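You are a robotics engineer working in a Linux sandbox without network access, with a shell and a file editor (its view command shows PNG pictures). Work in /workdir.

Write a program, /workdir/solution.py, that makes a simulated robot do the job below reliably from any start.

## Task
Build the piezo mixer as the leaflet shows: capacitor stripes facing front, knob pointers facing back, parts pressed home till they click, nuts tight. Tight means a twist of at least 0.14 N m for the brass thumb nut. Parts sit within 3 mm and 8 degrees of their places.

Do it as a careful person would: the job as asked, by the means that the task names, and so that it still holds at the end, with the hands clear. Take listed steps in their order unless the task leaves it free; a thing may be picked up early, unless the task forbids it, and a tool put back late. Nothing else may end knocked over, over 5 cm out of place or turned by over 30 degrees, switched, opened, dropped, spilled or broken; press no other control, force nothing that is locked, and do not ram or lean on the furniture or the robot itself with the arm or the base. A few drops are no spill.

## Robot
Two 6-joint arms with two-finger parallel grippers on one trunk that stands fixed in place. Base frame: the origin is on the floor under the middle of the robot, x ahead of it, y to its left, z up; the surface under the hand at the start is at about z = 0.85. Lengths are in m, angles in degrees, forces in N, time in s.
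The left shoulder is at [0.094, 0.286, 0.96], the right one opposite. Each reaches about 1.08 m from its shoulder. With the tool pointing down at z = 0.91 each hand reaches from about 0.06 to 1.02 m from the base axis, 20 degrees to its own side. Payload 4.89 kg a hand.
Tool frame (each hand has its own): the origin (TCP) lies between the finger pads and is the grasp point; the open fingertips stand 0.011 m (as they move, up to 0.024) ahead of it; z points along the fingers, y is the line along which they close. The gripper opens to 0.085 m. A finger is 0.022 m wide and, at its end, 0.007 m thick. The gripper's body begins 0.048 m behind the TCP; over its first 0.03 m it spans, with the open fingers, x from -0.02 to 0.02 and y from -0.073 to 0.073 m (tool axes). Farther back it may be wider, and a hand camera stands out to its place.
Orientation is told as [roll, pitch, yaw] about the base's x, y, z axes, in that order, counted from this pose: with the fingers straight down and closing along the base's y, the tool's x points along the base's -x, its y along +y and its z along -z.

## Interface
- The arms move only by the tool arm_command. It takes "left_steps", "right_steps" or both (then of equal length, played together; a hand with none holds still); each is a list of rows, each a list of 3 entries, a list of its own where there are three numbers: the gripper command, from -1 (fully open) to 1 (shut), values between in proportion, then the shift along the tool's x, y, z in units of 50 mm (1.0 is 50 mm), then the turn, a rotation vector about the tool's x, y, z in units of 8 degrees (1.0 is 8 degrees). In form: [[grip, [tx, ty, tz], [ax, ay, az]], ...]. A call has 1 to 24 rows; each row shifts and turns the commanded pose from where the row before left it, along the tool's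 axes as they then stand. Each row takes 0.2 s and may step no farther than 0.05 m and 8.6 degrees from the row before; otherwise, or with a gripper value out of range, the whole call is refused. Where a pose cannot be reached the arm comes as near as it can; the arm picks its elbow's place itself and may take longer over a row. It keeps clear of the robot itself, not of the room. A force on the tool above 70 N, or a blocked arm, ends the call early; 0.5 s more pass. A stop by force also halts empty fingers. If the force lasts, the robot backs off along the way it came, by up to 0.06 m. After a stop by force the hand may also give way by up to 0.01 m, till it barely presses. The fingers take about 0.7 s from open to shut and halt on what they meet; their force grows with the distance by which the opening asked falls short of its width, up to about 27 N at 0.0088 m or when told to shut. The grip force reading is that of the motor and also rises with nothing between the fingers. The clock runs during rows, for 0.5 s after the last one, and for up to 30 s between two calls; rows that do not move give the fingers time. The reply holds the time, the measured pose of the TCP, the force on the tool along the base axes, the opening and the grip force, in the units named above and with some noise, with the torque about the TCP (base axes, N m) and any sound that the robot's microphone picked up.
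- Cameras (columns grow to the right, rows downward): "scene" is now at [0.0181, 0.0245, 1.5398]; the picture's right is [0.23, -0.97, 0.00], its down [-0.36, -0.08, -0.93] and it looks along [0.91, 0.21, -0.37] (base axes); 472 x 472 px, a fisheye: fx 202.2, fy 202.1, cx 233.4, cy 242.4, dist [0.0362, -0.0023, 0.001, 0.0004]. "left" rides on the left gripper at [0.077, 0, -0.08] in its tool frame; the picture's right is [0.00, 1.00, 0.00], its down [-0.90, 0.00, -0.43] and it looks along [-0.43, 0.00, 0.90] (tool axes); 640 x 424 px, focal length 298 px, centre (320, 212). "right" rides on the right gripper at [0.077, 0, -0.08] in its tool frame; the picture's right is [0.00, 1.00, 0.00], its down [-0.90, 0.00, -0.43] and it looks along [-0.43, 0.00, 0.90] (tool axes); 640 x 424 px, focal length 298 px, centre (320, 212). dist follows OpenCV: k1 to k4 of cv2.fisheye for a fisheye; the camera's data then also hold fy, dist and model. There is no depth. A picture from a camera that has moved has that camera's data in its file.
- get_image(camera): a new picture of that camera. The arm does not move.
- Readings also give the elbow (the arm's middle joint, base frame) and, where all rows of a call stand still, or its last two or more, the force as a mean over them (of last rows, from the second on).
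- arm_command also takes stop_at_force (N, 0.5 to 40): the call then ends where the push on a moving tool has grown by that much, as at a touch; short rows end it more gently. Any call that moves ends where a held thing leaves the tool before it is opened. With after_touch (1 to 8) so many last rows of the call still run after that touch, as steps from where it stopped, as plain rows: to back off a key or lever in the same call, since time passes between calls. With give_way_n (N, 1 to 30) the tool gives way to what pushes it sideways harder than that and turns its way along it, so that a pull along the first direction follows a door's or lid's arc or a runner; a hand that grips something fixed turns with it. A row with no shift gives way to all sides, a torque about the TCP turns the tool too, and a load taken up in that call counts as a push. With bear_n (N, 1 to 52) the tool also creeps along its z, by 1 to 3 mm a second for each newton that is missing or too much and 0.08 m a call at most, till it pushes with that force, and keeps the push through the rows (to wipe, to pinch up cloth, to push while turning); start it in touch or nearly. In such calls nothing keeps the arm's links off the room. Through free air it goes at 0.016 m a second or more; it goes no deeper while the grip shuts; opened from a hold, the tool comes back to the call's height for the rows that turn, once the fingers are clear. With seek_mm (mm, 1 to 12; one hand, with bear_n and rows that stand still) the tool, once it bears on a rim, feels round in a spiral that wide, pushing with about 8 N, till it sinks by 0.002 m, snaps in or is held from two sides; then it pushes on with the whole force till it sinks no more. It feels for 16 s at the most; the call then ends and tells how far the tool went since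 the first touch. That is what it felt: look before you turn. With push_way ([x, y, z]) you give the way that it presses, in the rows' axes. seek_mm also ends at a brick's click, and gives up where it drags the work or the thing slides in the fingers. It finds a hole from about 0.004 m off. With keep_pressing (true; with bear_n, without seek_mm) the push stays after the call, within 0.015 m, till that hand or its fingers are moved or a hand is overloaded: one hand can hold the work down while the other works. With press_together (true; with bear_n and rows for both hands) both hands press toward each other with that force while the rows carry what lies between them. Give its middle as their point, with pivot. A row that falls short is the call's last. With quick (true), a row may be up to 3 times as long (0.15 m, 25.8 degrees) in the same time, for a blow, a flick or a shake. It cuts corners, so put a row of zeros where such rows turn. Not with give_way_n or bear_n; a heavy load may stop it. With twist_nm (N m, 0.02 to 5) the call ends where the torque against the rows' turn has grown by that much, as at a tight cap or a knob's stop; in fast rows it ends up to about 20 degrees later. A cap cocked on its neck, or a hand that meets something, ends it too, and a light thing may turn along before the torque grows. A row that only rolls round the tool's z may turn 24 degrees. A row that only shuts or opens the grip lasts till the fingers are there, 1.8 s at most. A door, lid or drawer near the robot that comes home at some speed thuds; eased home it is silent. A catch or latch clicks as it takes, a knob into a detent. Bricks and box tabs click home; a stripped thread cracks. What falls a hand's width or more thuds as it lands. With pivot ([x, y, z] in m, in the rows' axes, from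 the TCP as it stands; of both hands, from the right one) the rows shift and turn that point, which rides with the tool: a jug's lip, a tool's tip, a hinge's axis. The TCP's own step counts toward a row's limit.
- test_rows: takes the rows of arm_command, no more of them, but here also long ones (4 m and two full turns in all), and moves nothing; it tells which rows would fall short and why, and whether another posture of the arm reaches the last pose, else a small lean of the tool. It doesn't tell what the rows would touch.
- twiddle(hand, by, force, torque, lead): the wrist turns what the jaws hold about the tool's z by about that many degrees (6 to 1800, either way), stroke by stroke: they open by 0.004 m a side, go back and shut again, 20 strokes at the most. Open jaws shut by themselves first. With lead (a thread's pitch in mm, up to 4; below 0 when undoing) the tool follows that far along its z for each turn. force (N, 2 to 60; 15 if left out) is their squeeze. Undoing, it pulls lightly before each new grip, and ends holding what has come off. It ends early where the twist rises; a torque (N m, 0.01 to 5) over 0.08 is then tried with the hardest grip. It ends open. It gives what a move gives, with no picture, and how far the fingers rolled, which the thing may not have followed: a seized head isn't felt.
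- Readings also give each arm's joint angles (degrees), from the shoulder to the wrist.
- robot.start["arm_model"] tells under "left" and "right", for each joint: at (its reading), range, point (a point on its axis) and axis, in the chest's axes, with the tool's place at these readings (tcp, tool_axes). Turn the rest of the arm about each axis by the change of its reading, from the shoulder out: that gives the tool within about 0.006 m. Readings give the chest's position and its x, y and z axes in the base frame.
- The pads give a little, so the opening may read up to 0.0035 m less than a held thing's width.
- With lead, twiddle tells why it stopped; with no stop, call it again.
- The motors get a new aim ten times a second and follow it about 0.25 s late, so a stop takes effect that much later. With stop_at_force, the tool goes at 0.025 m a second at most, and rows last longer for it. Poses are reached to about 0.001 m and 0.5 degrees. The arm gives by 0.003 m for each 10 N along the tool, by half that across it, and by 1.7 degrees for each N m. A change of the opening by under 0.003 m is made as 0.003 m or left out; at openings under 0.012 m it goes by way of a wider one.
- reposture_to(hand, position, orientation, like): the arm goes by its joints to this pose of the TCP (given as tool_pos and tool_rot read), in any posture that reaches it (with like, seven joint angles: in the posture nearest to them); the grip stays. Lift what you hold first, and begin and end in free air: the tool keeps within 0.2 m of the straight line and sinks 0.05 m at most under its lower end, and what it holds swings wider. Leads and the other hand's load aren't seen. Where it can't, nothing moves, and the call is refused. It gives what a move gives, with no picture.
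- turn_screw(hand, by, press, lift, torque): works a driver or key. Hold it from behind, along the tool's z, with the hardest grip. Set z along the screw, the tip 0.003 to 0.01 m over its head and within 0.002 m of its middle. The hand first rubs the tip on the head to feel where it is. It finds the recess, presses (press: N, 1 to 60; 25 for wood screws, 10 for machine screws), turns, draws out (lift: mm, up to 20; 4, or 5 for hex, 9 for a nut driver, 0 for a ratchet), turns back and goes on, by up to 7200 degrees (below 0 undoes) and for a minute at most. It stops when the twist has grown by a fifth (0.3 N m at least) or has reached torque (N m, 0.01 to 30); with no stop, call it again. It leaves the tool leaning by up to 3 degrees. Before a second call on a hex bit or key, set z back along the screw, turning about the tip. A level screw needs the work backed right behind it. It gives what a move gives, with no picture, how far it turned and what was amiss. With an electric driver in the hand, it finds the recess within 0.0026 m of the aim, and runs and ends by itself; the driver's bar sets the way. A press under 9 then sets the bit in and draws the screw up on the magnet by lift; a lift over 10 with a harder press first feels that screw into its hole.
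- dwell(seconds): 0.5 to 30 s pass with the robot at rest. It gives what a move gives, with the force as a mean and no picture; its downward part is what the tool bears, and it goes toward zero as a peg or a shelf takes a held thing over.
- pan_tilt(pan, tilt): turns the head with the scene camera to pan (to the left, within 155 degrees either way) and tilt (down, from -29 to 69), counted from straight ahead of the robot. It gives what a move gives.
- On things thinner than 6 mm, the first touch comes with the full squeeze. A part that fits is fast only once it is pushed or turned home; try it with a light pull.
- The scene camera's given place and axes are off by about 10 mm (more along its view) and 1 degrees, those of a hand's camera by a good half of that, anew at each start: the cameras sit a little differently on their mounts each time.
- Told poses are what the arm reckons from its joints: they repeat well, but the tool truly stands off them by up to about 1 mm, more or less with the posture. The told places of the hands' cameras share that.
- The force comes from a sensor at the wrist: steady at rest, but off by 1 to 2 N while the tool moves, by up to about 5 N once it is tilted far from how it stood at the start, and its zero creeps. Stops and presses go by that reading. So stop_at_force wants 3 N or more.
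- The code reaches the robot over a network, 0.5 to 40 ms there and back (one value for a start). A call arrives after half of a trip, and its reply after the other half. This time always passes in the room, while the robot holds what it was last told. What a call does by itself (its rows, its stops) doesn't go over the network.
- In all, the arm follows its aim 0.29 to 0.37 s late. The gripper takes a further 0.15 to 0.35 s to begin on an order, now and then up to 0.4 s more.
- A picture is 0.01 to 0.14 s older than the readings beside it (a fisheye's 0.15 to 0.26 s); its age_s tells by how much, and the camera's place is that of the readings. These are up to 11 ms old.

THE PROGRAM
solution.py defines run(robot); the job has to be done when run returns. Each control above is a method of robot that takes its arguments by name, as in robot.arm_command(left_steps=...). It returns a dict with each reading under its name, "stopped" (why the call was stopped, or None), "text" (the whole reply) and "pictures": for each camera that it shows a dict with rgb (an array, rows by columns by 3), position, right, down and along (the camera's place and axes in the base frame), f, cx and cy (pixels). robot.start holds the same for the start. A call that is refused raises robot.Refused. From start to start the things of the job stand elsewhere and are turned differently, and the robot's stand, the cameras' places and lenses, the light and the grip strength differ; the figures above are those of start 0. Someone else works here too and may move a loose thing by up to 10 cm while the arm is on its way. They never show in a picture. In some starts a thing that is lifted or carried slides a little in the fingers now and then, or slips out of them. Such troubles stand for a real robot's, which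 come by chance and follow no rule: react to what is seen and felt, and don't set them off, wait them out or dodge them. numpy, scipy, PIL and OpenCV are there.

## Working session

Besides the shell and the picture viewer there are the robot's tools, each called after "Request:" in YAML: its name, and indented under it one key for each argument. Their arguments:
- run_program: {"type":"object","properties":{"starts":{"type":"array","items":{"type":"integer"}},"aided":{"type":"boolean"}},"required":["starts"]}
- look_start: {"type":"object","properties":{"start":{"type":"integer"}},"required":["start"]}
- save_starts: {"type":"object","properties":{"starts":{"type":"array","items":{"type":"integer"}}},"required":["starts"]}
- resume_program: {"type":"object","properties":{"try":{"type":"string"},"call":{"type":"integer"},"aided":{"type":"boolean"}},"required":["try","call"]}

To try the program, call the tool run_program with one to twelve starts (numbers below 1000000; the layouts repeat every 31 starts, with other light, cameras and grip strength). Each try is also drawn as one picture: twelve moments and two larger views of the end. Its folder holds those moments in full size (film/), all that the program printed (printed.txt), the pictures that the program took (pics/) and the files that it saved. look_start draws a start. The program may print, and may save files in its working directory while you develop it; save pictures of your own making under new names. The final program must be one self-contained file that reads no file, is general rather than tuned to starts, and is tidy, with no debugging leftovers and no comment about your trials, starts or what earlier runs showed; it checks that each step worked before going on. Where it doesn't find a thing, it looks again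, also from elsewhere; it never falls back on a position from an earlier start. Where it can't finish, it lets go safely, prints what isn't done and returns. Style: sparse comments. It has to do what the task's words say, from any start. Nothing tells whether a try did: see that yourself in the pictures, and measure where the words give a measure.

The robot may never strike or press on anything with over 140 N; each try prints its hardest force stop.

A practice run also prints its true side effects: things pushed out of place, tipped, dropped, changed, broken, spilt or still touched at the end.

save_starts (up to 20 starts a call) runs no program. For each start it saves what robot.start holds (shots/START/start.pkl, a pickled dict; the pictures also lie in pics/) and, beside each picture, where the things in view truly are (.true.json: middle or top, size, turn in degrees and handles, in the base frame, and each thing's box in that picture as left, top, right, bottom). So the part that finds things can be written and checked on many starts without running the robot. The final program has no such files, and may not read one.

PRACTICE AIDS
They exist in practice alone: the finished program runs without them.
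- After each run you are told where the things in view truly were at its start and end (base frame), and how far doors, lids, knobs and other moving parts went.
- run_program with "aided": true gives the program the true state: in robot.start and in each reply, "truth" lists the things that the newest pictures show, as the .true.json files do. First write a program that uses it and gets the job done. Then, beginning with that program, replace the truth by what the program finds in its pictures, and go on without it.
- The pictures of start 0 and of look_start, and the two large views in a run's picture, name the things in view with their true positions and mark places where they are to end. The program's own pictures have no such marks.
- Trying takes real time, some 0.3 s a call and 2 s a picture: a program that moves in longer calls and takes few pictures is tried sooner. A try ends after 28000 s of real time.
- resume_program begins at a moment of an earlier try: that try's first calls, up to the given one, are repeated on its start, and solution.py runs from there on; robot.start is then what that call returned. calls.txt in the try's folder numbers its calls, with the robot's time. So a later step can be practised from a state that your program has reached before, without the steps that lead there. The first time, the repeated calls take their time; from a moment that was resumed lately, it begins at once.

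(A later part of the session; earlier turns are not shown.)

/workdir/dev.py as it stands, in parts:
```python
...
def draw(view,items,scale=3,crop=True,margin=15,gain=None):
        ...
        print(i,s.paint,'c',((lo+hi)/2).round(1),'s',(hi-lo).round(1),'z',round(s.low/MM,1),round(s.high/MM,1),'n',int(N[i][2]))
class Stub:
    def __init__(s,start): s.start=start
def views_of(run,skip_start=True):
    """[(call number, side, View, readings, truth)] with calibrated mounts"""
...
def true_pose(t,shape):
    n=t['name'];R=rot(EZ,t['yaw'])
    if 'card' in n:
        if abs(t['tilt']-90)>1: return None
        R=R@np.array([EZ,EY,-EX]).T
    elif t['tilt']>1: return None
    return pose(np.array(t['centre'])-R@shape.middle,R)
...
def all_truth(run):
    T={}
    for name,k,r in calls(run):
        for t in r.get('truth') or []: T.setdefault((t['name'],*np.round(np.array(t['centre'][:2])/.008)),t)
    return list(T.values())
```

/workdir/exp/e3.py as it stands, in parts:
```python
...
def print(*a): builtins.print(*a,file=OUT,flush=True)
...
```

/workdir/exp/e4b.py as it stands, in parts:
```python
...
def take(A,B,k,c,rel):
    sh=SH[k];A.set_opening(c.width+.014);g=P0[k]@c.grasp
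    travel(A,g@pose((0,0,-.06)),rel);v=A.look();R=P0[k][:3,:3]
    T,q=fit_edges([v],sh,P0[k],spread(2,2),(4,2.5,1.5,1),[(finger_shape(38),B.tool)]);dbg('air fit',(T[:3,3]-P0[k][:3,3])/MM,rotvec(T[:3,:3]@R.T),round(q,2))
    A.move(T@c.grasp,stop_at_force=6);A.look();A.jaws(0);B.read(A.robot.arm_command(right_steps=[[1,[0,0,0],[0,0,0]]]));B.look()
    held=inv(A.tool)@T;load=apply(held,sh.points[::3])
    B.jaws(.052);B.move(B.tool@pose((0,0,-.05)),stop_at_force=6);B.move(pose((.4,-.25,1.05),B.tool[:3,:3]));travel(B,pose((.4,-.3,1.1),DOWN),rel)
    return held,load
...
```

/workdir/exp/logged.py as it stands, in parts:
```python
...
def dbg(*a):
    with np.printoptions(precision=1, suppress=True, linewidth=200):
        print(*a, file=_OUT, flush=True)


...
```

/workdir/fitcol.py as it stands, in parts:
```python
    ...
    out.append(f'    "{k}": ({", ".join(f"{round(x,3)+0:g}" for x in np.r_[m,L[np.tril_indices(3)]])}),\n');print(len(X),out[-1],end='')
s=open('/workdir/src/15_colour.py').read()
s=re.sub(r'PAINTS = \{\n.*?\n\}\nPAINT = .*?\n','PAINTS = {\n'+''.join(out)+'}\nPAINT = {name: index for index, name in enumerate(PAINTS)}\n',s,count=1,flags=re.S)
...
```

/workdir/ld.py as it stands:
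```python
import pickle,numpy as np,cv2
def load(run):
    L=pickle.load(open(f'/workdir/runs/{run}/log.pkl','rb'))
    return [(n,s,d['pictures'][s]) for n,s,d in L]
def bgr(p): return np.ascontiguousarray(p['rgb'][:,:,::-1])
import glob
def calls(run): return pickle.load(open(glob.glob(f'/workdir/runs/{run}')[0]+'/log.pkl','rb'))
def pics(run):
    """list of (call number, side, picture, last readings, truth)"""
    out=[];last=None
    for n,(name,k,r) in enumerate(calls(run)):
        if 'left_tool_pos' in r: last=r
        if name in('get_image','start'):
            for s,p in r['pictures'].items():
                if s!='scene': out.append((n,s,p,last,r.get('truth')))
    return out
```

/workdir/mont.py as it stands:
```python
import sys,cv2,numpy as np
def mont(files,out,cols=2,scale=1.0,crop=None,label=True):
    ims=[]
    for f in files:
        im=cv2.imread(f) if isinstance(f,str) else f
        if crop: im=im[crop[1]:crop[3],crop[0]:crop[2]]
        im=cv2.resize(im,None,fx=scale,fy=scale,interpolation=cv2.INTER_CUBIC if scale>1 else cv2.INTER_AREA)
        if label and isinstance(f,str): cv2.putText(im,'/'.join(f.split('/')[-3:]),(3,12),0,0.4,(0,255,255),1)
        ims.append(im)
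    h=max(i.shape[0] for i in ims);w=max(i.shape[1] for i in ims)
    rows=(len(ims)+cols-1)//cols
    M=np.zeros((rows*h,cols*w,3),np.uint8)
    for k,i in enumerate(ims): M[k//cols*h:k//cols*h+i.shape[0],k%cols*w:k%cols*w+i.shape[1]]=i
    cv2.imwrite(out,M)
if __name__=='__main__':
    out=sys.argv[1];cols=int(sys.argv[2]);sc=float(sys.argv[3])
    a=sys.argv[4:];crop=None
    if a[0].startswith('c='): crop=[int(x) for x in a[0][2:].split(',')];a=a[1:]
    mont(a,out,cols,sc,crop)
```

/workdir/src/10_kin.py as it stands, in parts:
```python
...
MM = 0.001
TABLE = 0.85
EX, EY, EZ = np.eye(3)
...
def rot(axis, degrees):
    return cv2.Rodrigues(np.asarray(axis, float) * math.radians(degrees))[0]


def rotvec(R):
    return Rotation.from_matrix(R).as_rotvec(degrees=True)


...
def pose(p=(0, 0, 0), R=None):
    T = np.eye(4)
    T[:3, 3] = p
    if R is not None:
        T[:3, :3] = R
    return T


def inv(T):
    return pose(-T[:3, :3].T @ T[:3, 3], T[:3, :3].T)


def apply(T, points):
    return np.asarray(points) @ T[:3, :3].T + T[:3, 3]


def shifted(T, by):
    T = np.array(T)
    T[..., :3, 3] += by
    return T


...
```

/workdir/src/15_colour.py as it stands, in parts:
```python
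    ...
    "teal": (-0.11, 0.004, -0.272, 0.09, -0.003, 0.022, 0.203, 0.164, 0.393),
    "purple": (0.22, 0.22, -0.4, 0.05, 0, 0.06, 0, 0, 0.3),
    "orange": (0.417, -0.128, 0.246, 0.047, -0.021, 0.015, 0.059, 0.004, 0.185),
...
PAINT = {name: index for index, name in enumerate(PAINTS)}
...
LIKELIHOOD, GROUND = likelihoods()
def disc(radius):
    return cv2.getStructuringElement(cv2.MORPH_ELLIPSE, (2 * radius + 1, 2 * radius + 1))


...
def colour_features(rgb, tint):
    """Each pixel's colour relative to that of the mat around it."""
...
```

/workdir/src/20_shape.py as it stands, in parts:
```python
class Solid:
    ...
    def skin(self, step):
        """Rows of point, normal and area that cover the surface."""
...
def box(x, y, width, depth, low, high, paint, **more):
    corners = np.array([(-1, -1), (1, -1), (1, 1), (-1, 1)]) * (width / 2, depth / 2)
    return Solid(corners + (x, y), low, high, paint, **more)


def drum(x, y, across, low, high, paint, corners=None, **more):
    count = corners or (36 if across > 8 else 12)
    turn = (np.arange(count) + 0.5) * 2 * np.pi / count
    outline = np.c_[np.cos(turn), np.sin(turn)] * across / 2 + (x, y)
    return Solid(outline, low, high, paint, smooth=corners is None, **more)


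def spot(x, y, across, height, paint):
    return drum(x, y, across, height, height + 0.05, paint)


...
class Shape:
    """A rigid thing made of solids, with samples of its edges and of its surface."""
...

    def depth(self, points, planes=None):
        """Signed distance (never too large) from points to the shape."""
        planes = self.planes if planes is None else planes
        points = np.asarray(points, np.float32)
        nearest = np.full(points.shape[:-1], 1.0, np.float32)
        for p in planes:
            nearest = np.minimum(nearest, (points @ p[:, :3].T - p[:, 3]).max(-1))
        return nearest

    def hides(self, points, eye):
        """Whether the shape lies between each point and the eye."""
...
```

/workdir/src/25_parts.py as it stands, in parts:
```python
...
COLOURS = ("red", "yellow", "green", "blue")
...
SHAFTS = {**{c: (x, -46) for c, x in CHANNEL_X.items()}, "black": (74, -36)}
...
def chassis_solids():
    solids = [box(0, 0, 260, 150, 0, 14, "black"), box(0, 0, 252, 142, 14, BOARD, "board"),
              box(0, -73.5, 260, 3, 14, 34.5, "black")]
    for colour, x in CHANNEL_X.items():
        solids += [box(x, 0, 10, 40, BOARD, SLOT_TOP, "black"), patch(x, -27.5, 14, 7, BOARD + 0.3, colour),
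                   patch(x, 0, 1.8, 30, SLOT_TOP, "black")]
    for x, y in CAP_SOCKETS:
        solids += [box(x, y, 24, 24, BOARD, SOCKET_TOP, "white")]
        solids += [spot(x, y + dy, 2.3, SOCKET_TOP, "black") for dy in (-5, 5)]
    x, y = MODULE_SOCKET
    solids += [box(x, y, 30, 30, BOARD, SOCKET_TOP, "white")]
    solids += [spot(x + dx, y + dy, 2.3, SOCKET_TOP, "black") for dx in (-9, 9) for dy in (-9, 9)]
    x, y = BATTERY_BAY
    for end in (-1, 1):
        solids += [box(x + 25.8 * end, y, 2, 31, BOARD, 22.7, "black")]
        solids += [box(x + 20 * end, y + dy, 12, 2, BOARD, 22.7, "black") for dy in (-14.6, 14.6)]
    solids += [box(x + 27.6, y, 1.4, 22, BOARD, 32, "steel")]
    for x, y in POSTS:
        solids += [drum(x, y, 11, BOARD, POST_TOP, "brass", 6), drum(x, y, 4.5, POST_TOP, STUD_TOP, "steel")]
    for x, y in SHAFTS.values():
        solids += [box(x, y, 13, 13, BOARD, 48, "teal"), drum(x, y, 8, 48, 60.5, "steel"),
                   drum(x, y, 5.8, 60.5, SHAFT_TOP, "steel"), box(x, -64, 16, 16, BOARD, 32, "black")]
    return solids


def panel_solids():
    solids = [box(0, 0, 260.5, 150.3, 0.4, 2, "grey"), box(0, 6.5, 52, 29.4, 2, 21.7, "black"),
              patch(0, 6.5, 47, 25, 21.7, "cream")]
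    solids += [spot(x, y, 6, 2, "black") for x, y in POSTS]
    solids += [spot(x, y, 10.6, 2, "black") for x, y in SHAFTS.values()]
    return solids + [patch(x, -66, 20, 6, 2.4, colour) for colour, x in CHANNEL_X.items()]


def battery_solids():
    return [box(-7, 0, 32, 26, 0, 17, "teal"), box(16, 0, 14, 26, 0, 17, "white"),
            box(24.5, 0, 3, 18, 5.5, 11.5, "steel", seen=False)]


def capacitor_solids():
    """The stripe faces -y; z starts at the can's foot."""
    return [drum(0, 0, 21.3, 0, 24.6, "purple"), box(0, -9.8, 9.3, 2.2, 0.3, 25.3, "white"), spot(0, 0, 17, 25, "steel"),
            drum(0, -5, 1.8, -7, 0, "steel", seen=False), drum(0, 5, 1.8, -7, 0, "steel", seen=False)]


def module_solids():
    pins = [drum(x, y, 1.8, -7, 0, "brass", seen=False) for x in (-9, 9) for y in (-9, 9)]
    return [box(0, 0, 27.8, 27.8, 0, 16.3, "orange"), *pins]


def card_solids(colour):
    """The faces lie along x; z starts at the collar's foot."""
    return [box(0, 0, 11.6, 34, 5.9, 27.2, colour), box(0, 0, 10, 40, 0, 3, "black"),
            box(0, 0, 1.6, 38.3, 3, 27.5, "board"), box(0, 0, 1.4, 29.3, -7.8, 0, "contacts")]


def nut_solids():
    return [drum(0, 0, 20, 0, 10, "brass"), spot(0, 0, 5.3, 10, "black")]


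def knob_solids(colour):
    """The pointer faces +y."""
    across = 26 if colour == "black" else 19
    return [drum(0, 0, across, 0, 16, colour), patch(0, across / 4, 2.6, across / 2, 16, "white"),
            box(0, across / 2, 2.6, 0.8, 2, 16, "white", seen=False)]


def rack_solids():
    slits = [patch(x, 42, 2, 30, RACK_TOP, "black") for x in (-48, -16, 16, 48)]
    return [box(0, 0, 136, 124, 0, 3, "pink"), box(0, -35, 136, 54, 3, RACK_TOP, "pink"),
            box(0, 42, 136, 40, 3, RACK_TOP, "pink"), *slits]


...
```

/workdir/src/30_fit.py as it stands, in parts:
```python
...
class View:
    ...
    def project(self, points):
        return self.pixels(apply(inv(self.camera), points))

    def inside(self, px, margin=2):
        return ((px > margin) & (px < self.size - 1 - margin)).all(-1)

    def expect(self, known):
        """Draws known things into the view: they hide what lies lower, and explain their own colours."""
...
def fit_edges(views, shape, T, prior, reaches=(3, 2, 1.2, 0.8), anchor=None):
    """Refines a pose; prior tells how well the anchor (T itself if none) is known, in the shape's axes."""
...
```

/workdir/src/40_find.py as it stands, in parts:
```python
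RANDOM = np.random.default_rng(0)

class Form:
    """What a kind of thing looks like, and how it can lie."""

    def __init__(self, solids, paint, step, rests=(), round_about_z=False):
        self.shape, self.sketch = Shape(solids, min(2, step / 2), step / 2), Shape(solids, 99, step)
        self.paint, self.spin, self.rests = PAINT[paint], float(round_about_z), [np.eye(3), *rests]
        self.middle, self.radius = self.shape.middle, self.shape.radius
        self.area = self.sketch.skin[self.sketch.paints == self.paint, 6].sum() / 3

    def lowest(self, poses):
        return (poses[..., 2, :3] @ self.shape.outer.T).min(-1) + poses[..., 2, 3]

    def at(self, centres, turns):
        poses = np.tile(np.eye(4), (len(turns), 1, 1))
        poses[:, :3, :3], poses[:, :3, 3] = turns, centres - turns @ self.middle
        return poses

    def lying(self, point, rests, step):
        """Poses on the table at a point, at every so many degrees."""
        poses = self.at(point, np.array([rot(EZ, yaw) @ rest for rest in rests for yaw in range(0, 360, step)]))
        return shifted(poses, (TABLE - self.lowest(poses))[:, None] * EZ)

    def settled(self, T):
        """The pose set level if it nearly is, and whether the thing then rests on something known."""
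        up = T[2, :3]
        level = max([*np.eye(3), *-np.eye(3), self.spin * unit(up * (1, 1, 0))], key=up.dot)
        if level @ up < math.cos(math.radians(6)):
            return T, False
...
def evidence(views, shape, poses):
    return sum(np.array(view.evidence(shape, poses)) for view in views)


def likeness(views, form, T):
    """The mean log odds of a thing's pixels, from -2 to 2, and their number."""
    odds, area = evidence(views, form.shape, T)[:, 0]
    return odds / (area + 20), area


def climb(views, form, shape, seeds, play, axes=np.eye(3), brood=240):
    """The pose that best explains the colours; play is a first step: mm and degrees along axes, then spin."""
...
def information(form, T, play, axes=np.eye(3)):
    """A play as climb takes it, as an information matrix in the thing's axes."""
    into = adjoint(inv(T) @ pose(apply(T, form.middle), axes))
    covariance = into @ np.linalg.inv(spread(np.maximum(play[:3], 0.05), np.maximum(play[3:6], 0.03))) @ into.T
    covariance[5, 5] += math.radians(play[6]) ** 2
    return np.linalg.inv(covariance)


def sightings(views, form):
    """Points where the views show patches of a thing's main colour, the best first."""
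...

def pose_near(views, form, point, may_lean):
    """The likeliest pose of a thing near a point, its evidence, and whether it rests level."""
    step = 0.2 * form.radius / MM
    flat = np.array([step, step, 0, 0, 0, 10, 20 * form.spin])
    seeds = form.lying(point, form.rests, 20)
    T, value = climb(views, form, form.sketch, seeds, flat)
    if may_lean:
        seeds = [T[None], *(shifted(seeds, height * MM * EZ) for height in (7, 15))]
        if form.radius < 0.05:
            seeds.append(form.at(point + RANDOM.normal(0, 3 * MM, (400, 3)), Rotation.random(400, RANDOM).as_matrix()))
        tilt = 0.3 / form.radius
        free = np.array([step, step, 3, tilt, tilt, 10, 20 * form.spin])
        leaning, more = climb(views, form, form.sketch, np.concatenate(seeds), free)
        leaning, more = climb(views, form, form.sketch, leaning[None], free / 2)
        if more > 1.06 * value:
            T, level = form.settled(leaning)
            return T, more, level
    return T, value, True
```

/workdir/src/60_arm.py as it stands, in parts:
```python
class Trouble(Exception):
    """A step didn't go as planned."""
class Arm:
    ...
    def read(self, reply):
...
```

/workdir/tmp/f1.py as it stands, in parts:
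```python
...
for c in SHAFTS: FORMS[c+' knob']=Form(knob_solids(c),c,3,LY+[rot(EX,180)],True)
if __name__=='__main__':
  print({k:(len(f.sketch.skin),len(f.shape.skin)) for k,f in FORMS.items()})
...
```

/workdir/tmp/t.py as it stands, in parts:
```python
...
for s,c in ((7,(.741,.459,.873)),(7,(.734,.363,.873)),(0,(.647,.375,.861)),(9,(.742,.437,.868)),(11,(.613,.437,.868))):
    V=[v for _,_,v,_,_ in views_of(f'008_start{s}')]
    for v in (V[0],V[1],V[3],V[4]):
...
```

View /workdir/tmp/a.png

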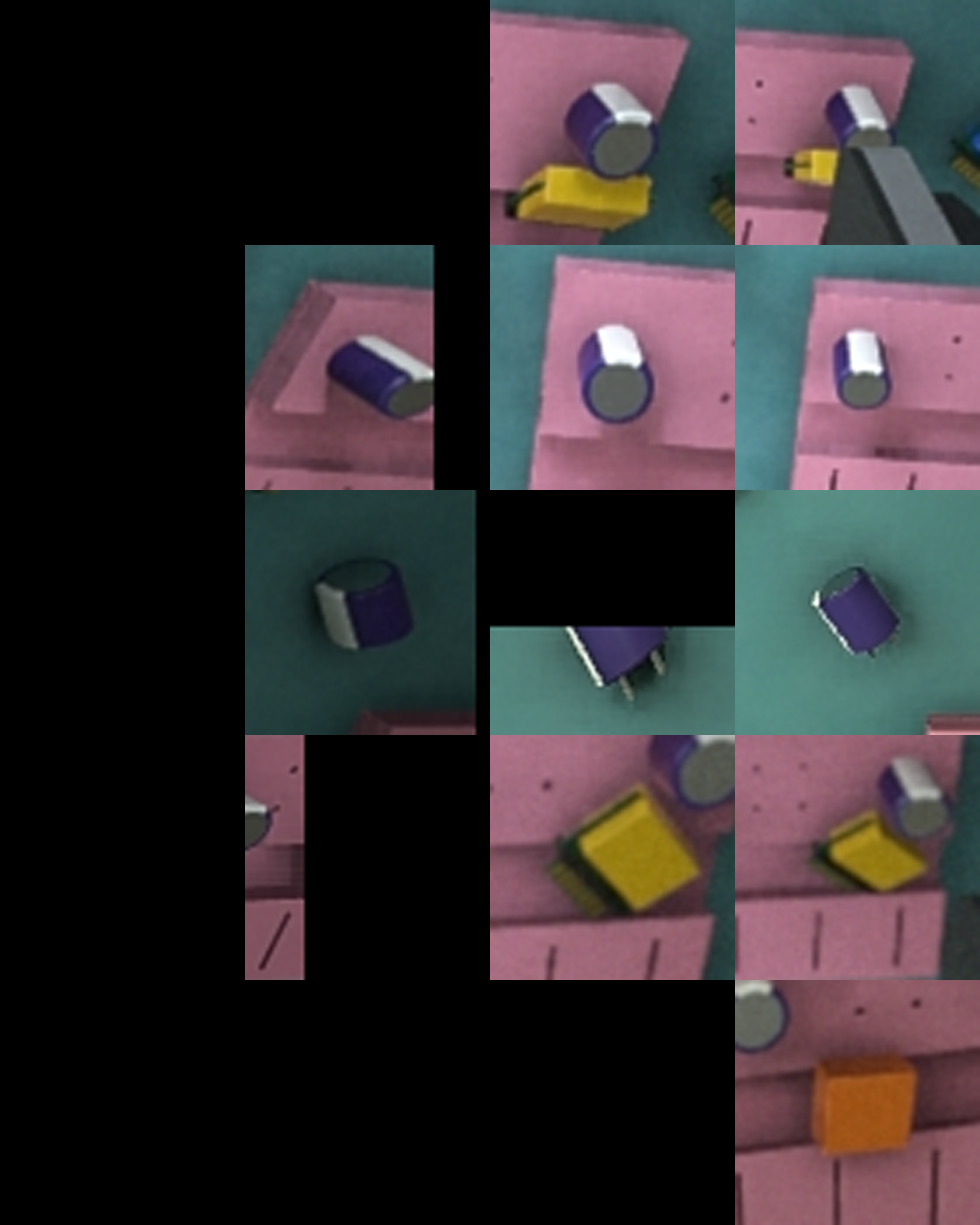

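```bash
cd /workdir && python - <<'E'
s=open('src/40_find.py').read()
a=s.index('class Form:');b=s.index('    def lowest')
s=s[:a]+'''class Form:
    """What a kind of thing looks like, and how it can lie: upright, or turned by one of rests."""

    def __init__(self, solids, paint, step, rests=(), spin=0, yaw=1, stand=0):
        self.shape, self.sketch = Shape(solids, min(2, step / 2), step / 2), Shape(solids, 99, step)
        self.paint, self.rests = PAINT[paint], [np.eye(3), *rests]
        self.spin, self.yaw, self.stand = spin, yaw, stand * MM
        self.middle, self.radius = self.shape.middle, self.shape.radius
        self.large = self.radius > 0.05
        if self.large:
            self.shape.drop_covered_skin()
            self.sketch.drop_covered_skin()
        main = self.sketch.skin[self.sketch.paints == self.paint]
        self.area, self.heart = main[:, 6].sum() / (1.5 if self.large else 3), main[:, :3].mean(0)

'''+s[b:]
s=s.replace('''        poses = self.at(point, np.array([rot(EZ, yaw) @ rest for rest in rests for yaw in range(0, 360, step)]))
        return shifted(poses, (TABLE - self.lowest(poses))[:, None] * EZ)
''','''        poses = self.at(point, np.array([rot(EZ, yaw) @ rest for rest in rests for yaw in range(0, 360, step)]))
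        return shifted(poses, (TABLE + self.stand - self.lowest(poses))[:, None] * EZ)

    def play(self, mm, degrees, level):
        """How far a pose may be off: mm and degrees along the base's axes, then degrees about its own axis."""
        free, tilt = not level or self.stand > 0, min(degrees, 0.1 * mm / self.radius)
        return np.array([mm, mm, free * min(mm, 3), free * tilt, free * tilt, self.yaw * degrees, 2 * self.spin * degrees])
''')
a=s.index('def pose_near')
s=s[:a]+'''def pose_near(views, form, point, crowded, hints=()):
    """The likeliest pose of a thing whose main colour shows at a point, and whether it rests level."""
    step = 0.2 * form.radius / MM
    seeds = form.lying(point, form.rests, 20)
    seeds = shifted(seeds, seeds[:, :3, :3] @ (form.middle - form.heart) * (1, 1, 0))
    T, value = climb(views, form, form.sketch, seeds, form.play(step, 10, True) * (1, 1, 0, 0, 0, 1, 1))
    if crowded and not form.large:
        tumbled = form.at(point + RANDOM.normal(0, 3 * MM, (600, 3)), Rotation.random(600, RANDOM).as_matrix())
        for seeds in (np.r_[shifted(seeds, 7 * MM * EZ), shifted(seeds, 15 * MM * EZ)], tumbled, *(h[None] for h in hints)):
            leaning, _ = climb(views, form, form.sketch, seeds, form.play(step, 12, False))
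            leaning, more = climb(views, form, form.sketch, leaning[None], form.play(step / 2, 6, False))
            if more > value + 0.05 * abs(value) * (form.settled(T)[1] and not form.settled(leaning)[1]):
                T, value = leaning, more
    return form.settled(T)
'''
open('src/40_find.py','w').write(s)
s=open('src/20_shape.py').read()
s=s.replace('''    def depth(self, points, planes=None):''','''    def drop_covered_skin(self):
        """Keeps only the surface that is open to the sky."""
        free = ~self.hides(self.points + MM * self.skin[:, 3:6], 10 * EZ)
        self.skin, self.paints = self.skin[free], self.paints[free]

    def depth(self, points, planes=None):''')
open('src/20_shape.py','w').write(s)
s=open('src/25_parts.py').read()
s=s.replace('spot(0, 0, 17, 25, "steel")','spot(0, 0, 17, 25, "lid")')
open('src/25_parts.py','w').write(s)
s=open('src/15_colour.py').read()
s=s.replace('''    "purple": (0.22, 0.22, -0.4, 0.05, 0, 0.06, 0, 0, 0.3),''','''    "purple": (0.2, 0.17, -0.3, 0.04, 0, 0.05, 0, 0, 0.25),
    "lid": (0.15, -0.01, 0, 0.03, 0, 0.03, 0, 0, 0.3),''')
open('src/15_colour.py','w').write(s)
E
cat > src/45_bench.py <<'E'


GRID = np.stack(np.meshgrid(np.arange(0.1, 1.35, 0.005), np.arange(-0.5, 1, 0.005), [TABLE], indexing="ij"), -1)[:, :, 0]


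class Thing:
    def __init__(self, name, form):
        self.name, self.form = name, form
        self.pose, self.level, self.last_seen = None, True, None

    @property
    def middle(self):
        return apply(self.pose, self.form.middle)

    def lose(self):
        if self.pose is not None:
            self.pose, self.last_seen = None, self.middle


def table_map(views, paint):
    """The cells of the table's plane that show a paint in some view."""
    cells = np.zeros(GRID.shape[:2], np.uint8)
    for view in views:
        mask = np.uint8(LIKELIHOOD[PAINT[paint]].take(view.code) > 1)
        cells |= cv2.remap(mask, np.float32(view.project(GRID)), None, cv2.INTER_NEAREST)
    return cv2.morphologyEx(cells, cv2.MORPH_OPEN, disc(2))


def mat_edges(views):
    """The x of the mat's front and back and the y of its right and left, as far as the views show it."""
    count, label, stats, _ = cv2.connectedComponentsWithStats(table_map(views, "mat"))
    if count < 2:
        raise Trouble("the mat isn't in sight")
    mat = label == 1 + stats[1:, 4].argmax()
    return (*GRID[mat.sum(1) > 10, 0, 0][[0, -1]], *GRID[0, mat.sum(0) > 10, 1][[0, -1]])


class Bench:
    """What is known of the table and the things on it."""

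    def __init__(self, things):
        self.things, self.furniture = things, []

    def measure(self, views):
        """Finds the mat, the walls at its left and back, the leaflet on it and the clutter to its right."""
        self.front, back, self.right, self.wall = mat_edges(views)
        x, y = GRID[..., 0], GRID[..., 1]
        paper = (table_map(views, "paper") > 0) & (x > self.front + 0.2) & (y > self.right) & (y < self.wall)
        rows = np.flatnonzero(paper.sum(1) * 0.005 > 0.33)
        foot, left = (x[rows[0], 0] - 0.005, y[0, paper[rows[0]]].max()) if len(rows) else (back - 0.2, self.wall)
        self.foot = foot
        foot, left, back, right, front = np.array([foot, left, back, self.right, self.front]) / MM
        solids = [box(foot + 100 + 5 * i, left - 210, 200 - 10 * i, 440, 17 * i, 17 * i + 17, "paper") for i in range(16)]
        solids += [box(back + 200, 0, 400, 2000, 0, 1000, "paper"), box(foot + 180, right - 300, 400, 600, 0, 320, "paper"),
                   box(front + 500, right - 335, 1000, 600, 0, 45, "paper")]
        self.furniture = [(Shape(solids, 2000, 2000), pose(TABLE * EZ))]

    def placed(self, *without):
        return self.furniture + [(t.form.shape, t.pose) for t in self.things if t.pose is not None and t not in without]

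    def on_mat(self, point):
        return self.front < point[0] < self.foot + 0.15 and self.right - 0.03 < point[1] < self.wall

    def crowded(self, point, *without):
        """Whether something lies so near a point that a thing there may rest on it."""
        return any(shape.depth(apply(inv(T), point)) < 0.02 for shape, T in self.placed(*without)[1:])

    def find(self, views):
        """Looks for all things whose place isn't known, the large ones first."""
        lost = [t for t in self.things if t.pose is None]
        for group in [[t] for t in lost if t.form.large] + [[t for t in lost if not t.form.large]]:
            for view in views:
                view.expect(self.placed())
            candidates = []
            for form in dict.fromkeys(t.form for t in group):
                for point in [p for p in sightings(views, form) if self.on_mat(p)][:2 if form.large else 8]:
                    showing = [v for v in views if v.inside(v.project(point), -20 - 800 * form.radius)]
                    T, level = pose_near(showing, form, point, self.crowded(point))
                    like, area = likeness(showing, form, T)
                    candidates.append((like * area, like, form, T, level))
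            taken, chosen = [(t.form, t.pose) for t in self.things if t.pose is not None and not t.form.large], []
            for _, like, form, T, level in sorted(candidates, key=lambda c: -c[0]):
                if like > 0.3 and not any(overlap(form, T, *other) for other in taken):
                    taken.append((form, T))
                    chosen.append((like, form, T, level))
            for like, form, T, level in sorted(chosen, key=lambda c: -c[0]):
                for thing in [t for t in group if t.form is form and t.pose is None][:1]:
                    thing.pose, thing.level = T, level
                    dbg("found", thing.name, thing.middle / MM, T[2, :3], level, round(like, 2))
                    if form.large:
                        thing.pose, _ = fit_edges(views, form.shape, T, information(form, T, form.play(4, 2, True)))


def overlap(form, T, other, at):
    """Whether a good part of a thing would lie inside another."""
    return np.mean(other.shape.depth(apply(inv(at) @ T, form.sketch.points)) < 0) > 0.25
E
cat > src/48_forms.py <<'E'


def all_things():
    LY = [rot(EX, 90) @ rot(EZ, a) for a in range(0, 360, 60)]
    cap = Form(capacitor_solids(), "purple", 3.5, LY + [rot(EX, 180)], spin=1)
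    nut = Form(nut_solids(), "brass", 3, [rot(EX, 90)], yaw=0)
    out = [Thing("chassis", Form(chassis_solids(), "board", 9)), Thing("rack", Form(rack_solids(), "pink", 7)),
           Thing("panel", Form(panel_solids(), "grey", 8, stand=12)), Thing("battery", Form(battery_solids(), "teal", 4.5, [rot(EX, 90)])),
           Thing("capacitor", cap), Thing("capacitor", cap), Thing("module", Form(module_solids(), "orange", 4.5, [rot(EX, 90), rot(EX, 180)]))]
    out += [Thing(c + " card", Form(card_solids(c), c, 4, [rot(EY, 90), rot(EX, 180)])) for c in COLOURS]
    out += [Thing("nut", nut) for _ in range(4)]
    return out + [Thing(c + " knob", Form(knob_solids(c), c, 3, LY + [rot(EX, 180)], spin=1)) for c in SHAFTS]
E
sed -i 's/^class Stub:/def dbg(*a):\n    if VERBOSE: print(*a)\nVERBOSE=False\nclass Stub:/' dev.py
cat > ev.py <<'E'
from dev import *
import dev
def compare(things,T):
    out=[]
    for th in things:
        if th.pose is None: out.append(f'{th.name} MISSING');continue
        c=[t for t in T if all(w in t['name'] for w in th.name.split())]
        if not c: continue
        t=min(c,key=lambda t:np.linalg.norm(t['centre']-th.middle));d=(th.middle-t['centre'])/MM
        if np.linalg.norm(d)>30 and th.name in('nut','capacitor') and len({tuple(np.round(x['centre'],2)) for x in c})<(4 if th.name=='nut' else 2): continue
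        tilt=np.degrees(np.arccos(np.clip(th.pose[2,2],-1,1)));P=true_pose(t,th.form.shape);yaw=0
        if P is not None and th.name!='nut':
            k=2 if 'card' in th.name else 0;yaw=np.degrees(np.arctan2(np.cross(P[:3,k],th.pose[:3,k])[2],P[:3,k]@th.pose[:3,k]))
            if th.name=='module': yaw=(yaw+45)%90-45
        if np.linalg.norm(d)>4.5 or abs(tilt-t['tilt'])>4 or abs(yaw)>(12 if th.form.spin else 1 if th.form.large else 6) or not th.level: out.append(f"{th.name} d{d.round(0)} tilt {tilt:.0f}/{t['tilt']} yaw {yaw:.0f}")
    return out
if __name__=='__main__':
  things=all_things();R={}
  for s in map(int,sys.argv[1:]):
    run=f'008_start{s}';V=[v for _,_,v,_,_ in views_of(run)];t=time.time()
    for th in things: th.pose=None
    B=Bench(things);B.measure(V);B.find(V)
    print(s,round(time.time()-t),'s front,foot,right,wall',np.array([B.front,B.foot,B.right,B.wall])*1000,'rack yaw',int(rotvec(things[1].pose[:3,:3])[2]),*compare(things,all_truth(run)),sep=' | ')
    pickle.dump([(th.pose,th.level) for th in things],open(f'tmp/found{s}.pkl','wb'))
E
export OMP_NUM_THREADS=1 OPENBLAS_NUM_THREADS=1; (python ev.py 0 1 2 3 4 5 > tmp/o1 2>&1 & python ev.py 6 7 8 9 10 11 > tmp/o2 2>&1; wait); cat tmp/o1 tmp/o2
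```

```text
0 | 12 | s front,foot,right,wall | [ 370.  990. -145.  645.] | rack yaw | -90 | panel d[ 2.  0. -2.] tilt 1/0 yaw -0 | capacitor MISSING | red knob d[ 0. -1.  0.] tilt 180/0 yaw 33 | green knob d[-0.  0.  0.] tilt 0/0 yaw -21
1 | 12 | s front,foot,right,wall | [270. 855. -45. 745.] | rack yaw | 90 | panel d[ 2.  1. -2.] tilt 0/0 yaw 1 | battery MISSING | capacitor MISSING | capacitor MISSING | red knob d[ 2. -2.  0.] tilt 180/0 yaw 72 | green knob d[-0.  1.  1.] tilt 90/0 yaw -84
2 | 13 | s front,foot,right,wall | [ 420. 1035. -195.  595.] | rack yaw | -90 | panel d[-583. -474.   -0.] tilt 0/0 yaw 129 | capacitor MISSING | blue card d[ 4. -0. -0.] tilt 90/90 yaw -4 | nut d[-4.  1.  5.] tilt 90/0 yaw 0 | yellow knob d[-1. -1.  1.] tilt 90/0 yaw 35 | green knob d[-3. -1.  0.] tilt 180/0 yaw 174 | blue knob d[123. 600.   1.] tilt 90/0 yaw 148
3 | 15 | s front,foot,right,wall | [ 370.  855. -195.  595.] | rack yaw | -96 | panel d[-552. -502.    2.] tilt 0/2 yaw 0 | battery MISSING | capacitor MISSING | red card d[-404. -662.   12.] tilt 180/90 yaw 129 | yellow knob d[-0. -2.  0.] tilt 180/0 yaw 113 | blue knob d[ 1. -0.  0.] tilt 0/0 yaw -16
4 | 11 | s front,foot,right,wall | [375. 995. -95. 695.] | rack yaw | -89 | panel d[ 3.  1. -1.] tilt 0/0 yaw -0 | capacitor MISSING | capacitor MISSING | green card d[ 3.  4. -0.] tilt 90/90 yaw 3 | yellow knob d[2. 0. 0.] tilt 180/0 yaw 151 | green knob d[ 2. -0.  0.] tilt 180/0 yaw -87
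5 | 10 | s front,foot,right,wall | [ 320.  940. -190.  595.] | rack yaw | -92 | panel d[-1.  2.  3.] tilt 0/0 yaw 0 | capacitor MISSING | capacitor MISSING | nut d[4. 2. 0.] tilt 0/0 yaw 0 | red knob d[2. 3. 0.] tilt 0/0 yaw -13 | yellow knob d[0. 1. 0.] tilt 180/0 yaw -165
6 | 10 | s front,foot,right,wall | [ 225.  680. -195.  590.] | rack yaw | -89 | panel d[ 55. -55.   2.] tilt 1/0 yaw -90 | capacitor MISSING | capacitor MISSING | yellow card MISSING | green card d[-106. -179.    4.] tilt 73/90 yaw -171 | blue card MISSING
7 | 13 | s front,foot,right,wall | [ 375.  990. -190.  590.] | rack yaw | -94 | panel d[1. 2. 1.] tilt 0/0 yaw 0 | capacitor d[ 3.  2. -9.] tilt 57/0 yaw 17 | capacitor MISSING | yellow card d[ -5.   3. -15.] tilt 90/39 yaw 0 | red knob d[-0.  1.  0.] tilt 0/0 yaw 12 | yellow knob d[0. 2. 0.] tilt 0/0 yaw 15 | blue knob d[-0.  1.  0.] tilt 180/0 yaw 41
8 | 14 | s front,foot,right,wall | [370. 845. -90. 695.] | rack yaw | -90 | panel d[-534. -452.    0.] tilt 0/0 yaw -99 | battery d[-140. -553.    4.] tilt 90/0 yaw -82 | capacitor MISSING | capacitor MISSING | module d[-6. -3. -0.] tilt 0/0 yaw -7 | red knob d[-1.  2.  0.] tilt 180/0 yaw 111 | yellow knob d[-2.  1.  0.] tilt 0/0 yaw 35 | blue knob d[-3.  2.  0.] tilt 0/0 yaw -16
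9 | 11 | s front,foot,right,wall | [ 375.  995. -195.  595.] | rack yaw | 93 | panel d[ 3. -0. -1.] tilt 0/0 yaw 0 | capacitor MISSING | capacitor MISSING | yellow card d[  9.   5. -12.] tilt 90/77 yaw 0 | red knob d[ 1. -2.  0.] tilt 180/0 yaw 88 | yellow knob d[-139.  505.   15.] tilt 107/0 yaw 107 | green knob d[ 2. -0.  1.] tilt 90/0 yaw -85
10 | 10 | s front,foot,right,wall | [ 420. 1040. -195.  590.] | rack yaw | -90 | panel d[ 1. -1.  0.] tilt 0/0 yaw 0 | capacitor d[ 7.  6. -2.] tilt 128/0 yaw -161 | capacitor MISSING | blue card d[ 2. -1. -0.] tilt 90/90 yaw 7 | red knob d[ 0. -0.  0.] tilt 0/0 yaw -15 | yellow knob d[ 1. -1.  0.] tilt 0/0 yaw 20
11 | 10 | s front,foot,right,wall | [ 220.  735. -190.  590.] | rack yaw | -82 | panel d[-0.  1.  2.] tilt 1/0 yaw -0 | battery d[-412. -566.   -1.] tilt 0/0 yaw -23 | capacitor MISSING | capacitor MISSING | module d[-151. -639.   -4.] tilt 90/7 yaw 0 | yellow card d[-4. -3. -0.] tilt 90/90 yaw 2 | red knob d[-2.  1.  0.] tilt 180/0 yaw 134 | yellow knob d[-1.  1.  0.] tilt 0/0 yaw 17 | green knob d[-2.  1.  1.] tilt 90/0 yaw -131
```

```bash
cd /workdir && cat > tmp/t.py <<'E'
from dev import *
ims=[]
for s in (3,6,8,11):
    V=[v for _,_,v,_,_ in views_of(f'008_start{s}')]
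    m=np.dstack([table_map(V,'mat'),table_map(V,'paper'),table_map(V,'pink')])*255
    ims.append(cv2.resize(m[::-1,::-1],None,fx=1.6,fy=1.6))
    if s==6: ims+= [cv2.resize(V[i].rgb[...,::-1].astype('u1'),(480,318)) for i in (0,3)]
mont(ims,'tmp/a.png',3)
V=[v for _,_,v,_,_ in views_of(f'008_start7')]
for v in (V[3],V[1]):
  F=colour_features(v.rgb,v.tint);u,w=np.rint(v.project(np.array((.734,.363,.873)))).astype(int)
  for j in range(-10,11,2): print(j,F[w+2,u+j],F[w+j,u])
E
python tmp/t.py
```

```text
-10 [0.28 0.09 0.23] [0.17 0.   0.84]
-8 [ 0.22  0.17 -0.11] [ 0.17 -0.    0.86]
-6 [ 0.16  0.12 -0.23] [ 0.17 -0.01  0.87]
-4 [ 0.15  0.01 -0.03] [ 0.17 -0.01  0.88]
-2 [ 0.15 -0.01 -0.08] [ 0.17 -0.01  0.72]
0 [ 0.15 -0.02 -0.07] [ 0.15 -0.01 -0.06]
2 [ 0.16 -0.01 -0.06] [ 0.15 -0.02 -0.07]
4 [ 0.15 -0.01 -0.08] [ 0.16 -0.02 -0.08]
6 [ 0.15 -0.01 -0.07] [ 0.16 -0.01 -0.07]
8 [ 0.16  0.05 -0.08] [ 0.15 -0.01 -0.08]
10 [ 0.24  0.13 -0.35] [ 0.16 -0.01 -0.08]
-10 [ 0.29  0.14 -0.65] [0.26 0.02 0.47]
-8 [ 0.24  0.19 -0.76] [0.18 0.   0.79]
-6 [ 0.22  0.2  -0.62] [0.17 0.03 0.45]
-4 [ 0.19  0.2  -0.54] [ 0.18  0.18 -0.37]
-2 [ 0.19  0.22 -0.5 ] [ 0.19  0.21 -0.33]
0 [ 0.18  0.23 -0.49] [ 0.19  0.22 -0.36]
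2 [ 0.17  0.23 -0.42] [ 0.18  0.23 -0.49]
4 [ 0.17  0.23 -0.39] [ 0.17  0.22 -0.54]
6 [ 0.17  0.23 -0.37] [ 0.18  0.2  -0.57]
8 [ 0.16  0.17 -0.17] [ 0.2   0.16 -0.66]
10 [ 0.15  0.11 -0.07] [ 0.27  0.06 -0.2 ]
```

View /workdir/tmp/a.png

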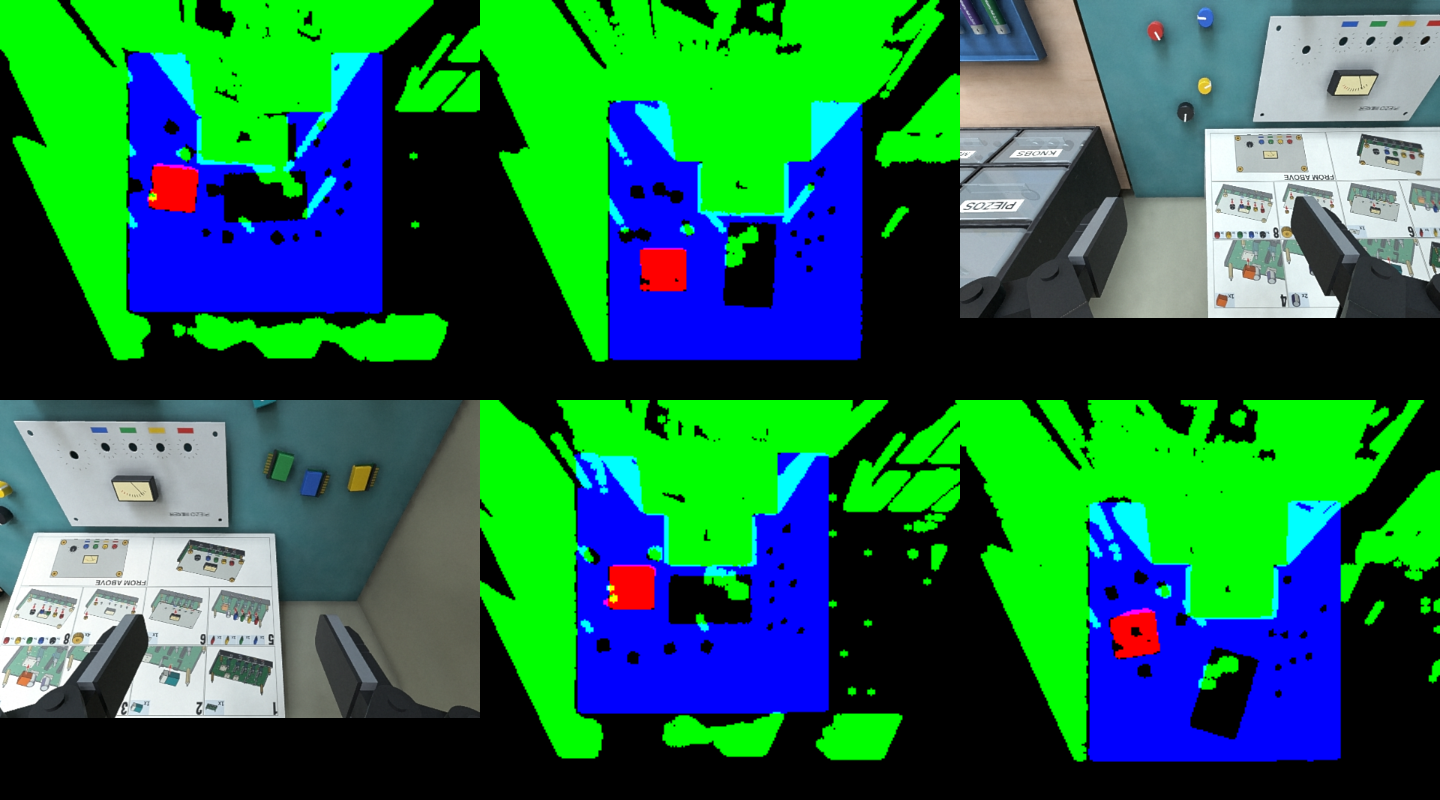

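```bash
cd /workdir && sed -i 's/"purple": (.*/"purple": (0.19, 0.2, -0.45, 0.03, 0, 0.04, 0, 0, 0.22),/; s/"lid": (.*/"lid": (0.15, -0.01, -0.05, 0.02, 0, 0.02, 0, 0, 0.25),/' src/15_colour.py && python - <<'E'
s=open('src/45_bench.py').read()
s=s.replace('''        paper = (table_map(views, "paper") > 0) & (x > self.front + 0.2) & (y > self.right) & (y < self.wall)
        rows = np.flatnonzero(paper.sum(1) * 0.005 > 0.33)
''','''        paper = table_map(views, "paper") > table_map(views, "mat")
        paper &= (x > self.front + 0.2) & (y > self.right) & (y < self.wall)
        paper = cv2.morphologyEx(np.uint8(paper), cv2.MORPH_OPEN, np.ones((1, 69), np.uint8)) > 0
        rows = np.flatnonzero(paper.any(1))
''').replace('''                    candidates.append((like * area, like, form, T, level))
''','''                    if like > 0.3 and self.on_mat(apply(T, form.middle)):
                        candidates.append((like * area, like, form, T, level))
''').replace('if like > 0.3 and not any(overlap','if not any(overlap')
open('src/45_bench.py','w').write(s)
s=open('src/25_parts.py').read()
s=s.replace('''            box(0, across / 2, 2.6, 0.8, 2, 16, "white", seen=False)]''','''            box(0, across / 2, 2.6, 0.8, 2, 16, "white", seen=False), drum(0, 0, 6, -0.4, 0, "black", seen=False)]''')
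open('src/25_parts.py','w').write(s)
E
cat > tmp/t.py <<'E'
from dev import *
things=all_things();s=9
V=[v for _,_,v,_,_ in views_of(f'008_start{s}')];B=Bench(things);B.measure(V)
for th,(T,l) in zip(things[:3],pickle.load(open(f'tmp/found{s}.pkl','rb'))): th.pose=T
for v in V: v.expect(B.placed())
f=things[4].form
print(sightings(V,f))
for t in all_truth(f'008_start{s}'):
    if 'capac' in t['name']:
        T=true_pose(t,f.shape);print(t,[np.ravel(v.evidence(f.sketch,T)).round() for v in V])
        T2,val=climb(V,f,f.sketch,T[None],f.play(3,5,False));print(val,(T2-T)[:3,3]/MM,T2[2,:3])
        cv2.imwrite('tmp/a.png',np.hstack([cv2.resize(draw(V[i],[(f.shape,TT)],6),(400,400)) for i in (3,4) for TT in (T,T2)]))
E
python tmp/t.py
```

```text
[array([0.73, 0.47, 0.86]), array([0.72, 0.35, 0.87])]
{'name': 'purple capacitor', 'centre': [0.709, 0.451, 0.873], 'size': [0.022, 0.022, 0.032], 'yaw': -87.0, 'tilt': 0, 'foot_top_z': [0.857, 0.889]} [array([0., 0.], dtype=float32), array([0., 0.], dtype=float32), array([128., 445.], dtype=float32), array([-229.,  984.], dtype=float32), array([-77., 514.], dtype=float32), array([-135.,  346.], dtype=float32)]
184.0998 [ 1.4   1.56 -1.93] [ 0.03 -0.03  1.  ]
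{'name': 'purple capacitor', 'centre': [0.714, 0.355, 0.873], 'size': [0.022, 0.022, 0.032], 'yaw': -87.0, 'tilt': 0, 'foot_top_z': [0.857, 0.889]} [array([0., 0.], dtype=float32), array([-54., 680.], dtype=float32), array([0., 0.], dtype=float32), array([-439.,  835.], dtype=float32), array([-262.,  475.], dtype=float32), array([-249.,  333.], dtype=float32)]
-432.508 [1.38 2.72 0.08] [-0.06  0.01  1.  ]
```

```bash
cd /workdir && sed -i 's/drum(0, 0, 21.3, 0, 24.6, "purple")/drum(0, 0, 21.3, 0, 24.8, "purple")/; s/spot(0, 0, 17, 25, "lid")/spot(0, 0, 17, 24.8, "lid")/; s/BOARD + 0.3, colour/BOARD, colour/; s/patch(x, -66, 20, 6, 2.4, colour)/patch(x, -66, 20, 6, 2, colour)/' src/25_parts.py && python - <<'E'
s=open('src/40_find.py').read()
a=s.index('    seeds = form.lying(point');b=s.index('    if crowded and')
s=s[:a]+'''    seeds = form.lying(point, form.rests, 20)
    seeds = shifted(seeds, seeds[:, :3, :3] @ (form.middle - form.heart) * (1, 1, 0))
    flat = form.play(step, 10, True) * (1, 1, 0, 0, 0, 1, 1)
    T, value = climb(views, form, form.sketch, seeds[:18], flat)
    if len(seeds) > 18:
        fallen, more = climb(views, form, form.sketch, seeds[18:], flat)
        if more > value + 0.08 * abs(value):
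            T, value = fallen, more
'''+s[b:]
open('src/40_find.py','w').write(s)
s=open('src/48_forms.py').read()
open('src/48_forms.py','w').write(s)
E
export OMP_NUM_THREADS=1 OPENBLAS_NUM_THREADS=1; (python ev.py 0 1 2 3 4 5 > tmp/o1 2>&1 & python ev.py 6 7 8 9 10 11 > tmp/o2 2>&1; wait); cat tmp/o1 tmp/o2 | sed 's/s front,foot,right,wall//'
```

```text
0 | 18 |  | [ 370.  995. -145.  645.] | rack yaw | -90 | panel d[ 2.  0. -2.] tilt 0/0 yaw -0 | capacitor d[ 3.  2. -1.] tilt 7/0 yaw 2
1 | 18 |  | [270. 895. -45. 745.] | rack yaw | -89 | panel d[ 2.  1. -2.] tilt 0/0 yaw 1 | capacitor MISSING | capacitor MISSING | red card d[-1.  3. -0.] tilt 90/90 yaw -7
2 | 20 |  | [ 420. 1045. -195.  595.] | rack yaw | -90 | panel d[-5. -1.  5.] tilt 1/0 yaw -0 | capacitor d[-0. -1. -1.] tilt 8/0 yaw 12 | blue card d[ 2. -1. -0.] tilt 90/90 yaw -11 | yellow knob d[ 0. -1.  0.] tilt 0/0 yaw 16
3 | 23 |  | [ 370.  995. -195.  595.] | rack yaw | -96 | panel d[ 2. -0. -1.] tilt 2/2 yaw 0 | capacitor d[1. 1. 2.] tilt 9/0 yaw 6 | blue knob d[ 0. -0.  0.] tilt 0/0 yaw -17
4 | 14 |  | [375. 995. -95. 695.] | rack yaw | -89 | panel d[ 3.  1. -1.] tilt 0/0 yaw -0 | battery d[ 0.  2. -1.] tilt 0/0 yaw 6 | capacitor d[ 3.  5. -7.] tilt 0/0 yaw 13 | green card d[ 3.  4. -0.] tilt 90/90 yaw 4
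5 | 14 |  | [ 320.  945. -190.  595.] | rack yaw | -92 | chassis d[ 3.  3. -1.] tilt 0/0 yaw 0 | panel d[-1.  2.  3.] tilt 0/0 yaw 0 | capacitor d[-0.  1.  6.] tilt 11/0 yaw 6 | capacitor d[0. 1. 4.] tilt 7/0 yaw -7 | nut d[4. 2. 0.] tilt 0/0 yaw 0 | yellow knob d[0. 1. 0.] tilt 0/0 yaw 13
6 | 15 |  | [ 225.  840. -195.  590.] | rack yaw | -89 | panel d[ 0. -0.  0.] tilt 0/0 yaw -0 | capacitor d[ 1.  2. -0.] tilt 8/0 yaw 4 | capacitor MISSING | module d[ 1. -1. -0.] tilt 0/0 yaw 7
7 | 19 |  | [ 375.  990. -190.  590.] | rack yaw | -94 | panel d[1. 2. 1.] tilt 0/0 yaw 0 | capacitor d[ 3.  2. -7.] tilt 0/0 yaw 6 | capacitor MISSING | red card d[ 1.  1. -0.] tilt 90/90 yaw 7 | yellow card d[ -5.   3. -15.] tilt 90/39 yaw 0 | nut d[  25. -133.    0.] tilt 0/0 yaw 0 | red knob d[0. 1. 0.] tilt 0/0 yaw 13 | yellow knob d[1. 2. 0.] tilt 0/0 yaw 14
8 | 21 |  | [370. 990. -90. 695.] | rack yaw | -90 | panel d[-4.  2.  3.] tilt 1/0 yaw 0 | capacitor d[ 0.  1. -2.] tilt 7/0 yaw 10 | capacitor MISSING | module d[-4. -2. -0.] tilt 0/0 yaw 5 | red knob d[-2.  2.  0.] tilt 0/0 yaw -15 | yellow knob d[-2.  2.  0.] tilt 0/0 yaw 24 | blue knob d[-3.  3.  0.] tilt 0/0 yaw -21
9 | 18 |  | [ 375.  995. -195.  595.] | rack yaw | 93 | panel d[ 3. -0. -1.] tilt 0/0 yaw 0 | battery d[ 2.  2. -1.] tilt 0/0 yaw 7 | capacitor d[ 4.  5. -7.] tilt 0/0 yaw 7 | capacitor MISSING | red card d[ 3.  4. -0.] tilt 90/90 yaw -1 | yellow card d[  9.   5. -12.] tilt 90/77 yaw 0
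10 | 15 |  | [ 420. 1045. -195.  590.] | rack yaw | -90 | panel d[ 1. -1.  0.] tilt 0/0 yaw 0 | capacitor d[3. 1. 0.] tilt 7/0 yaw 4 | capacitor MISSING | blue card d[ 2. -1. -0.] tilt 90/90 yaw 7 | red knob d[-0. -0.  0.] tilt 0/0 yaw -15 | yellow knob d[ 0. -2.  0.] tilt 0/0 yaw 21
11 | 14 |  | [ 220.  835. -190.  590.] | rack yaw | 98 | panel d[-0.  1.  2.] tilt 0/0 yaw 0 | capacitor d[1. 4. 1.] tilt 17/0 yaw 3 | capacitor d[1. 3. 2.] tilt 14/0 yaw 1 | module d[1. 1. 4.] tilt 155/7 yaw 0
```

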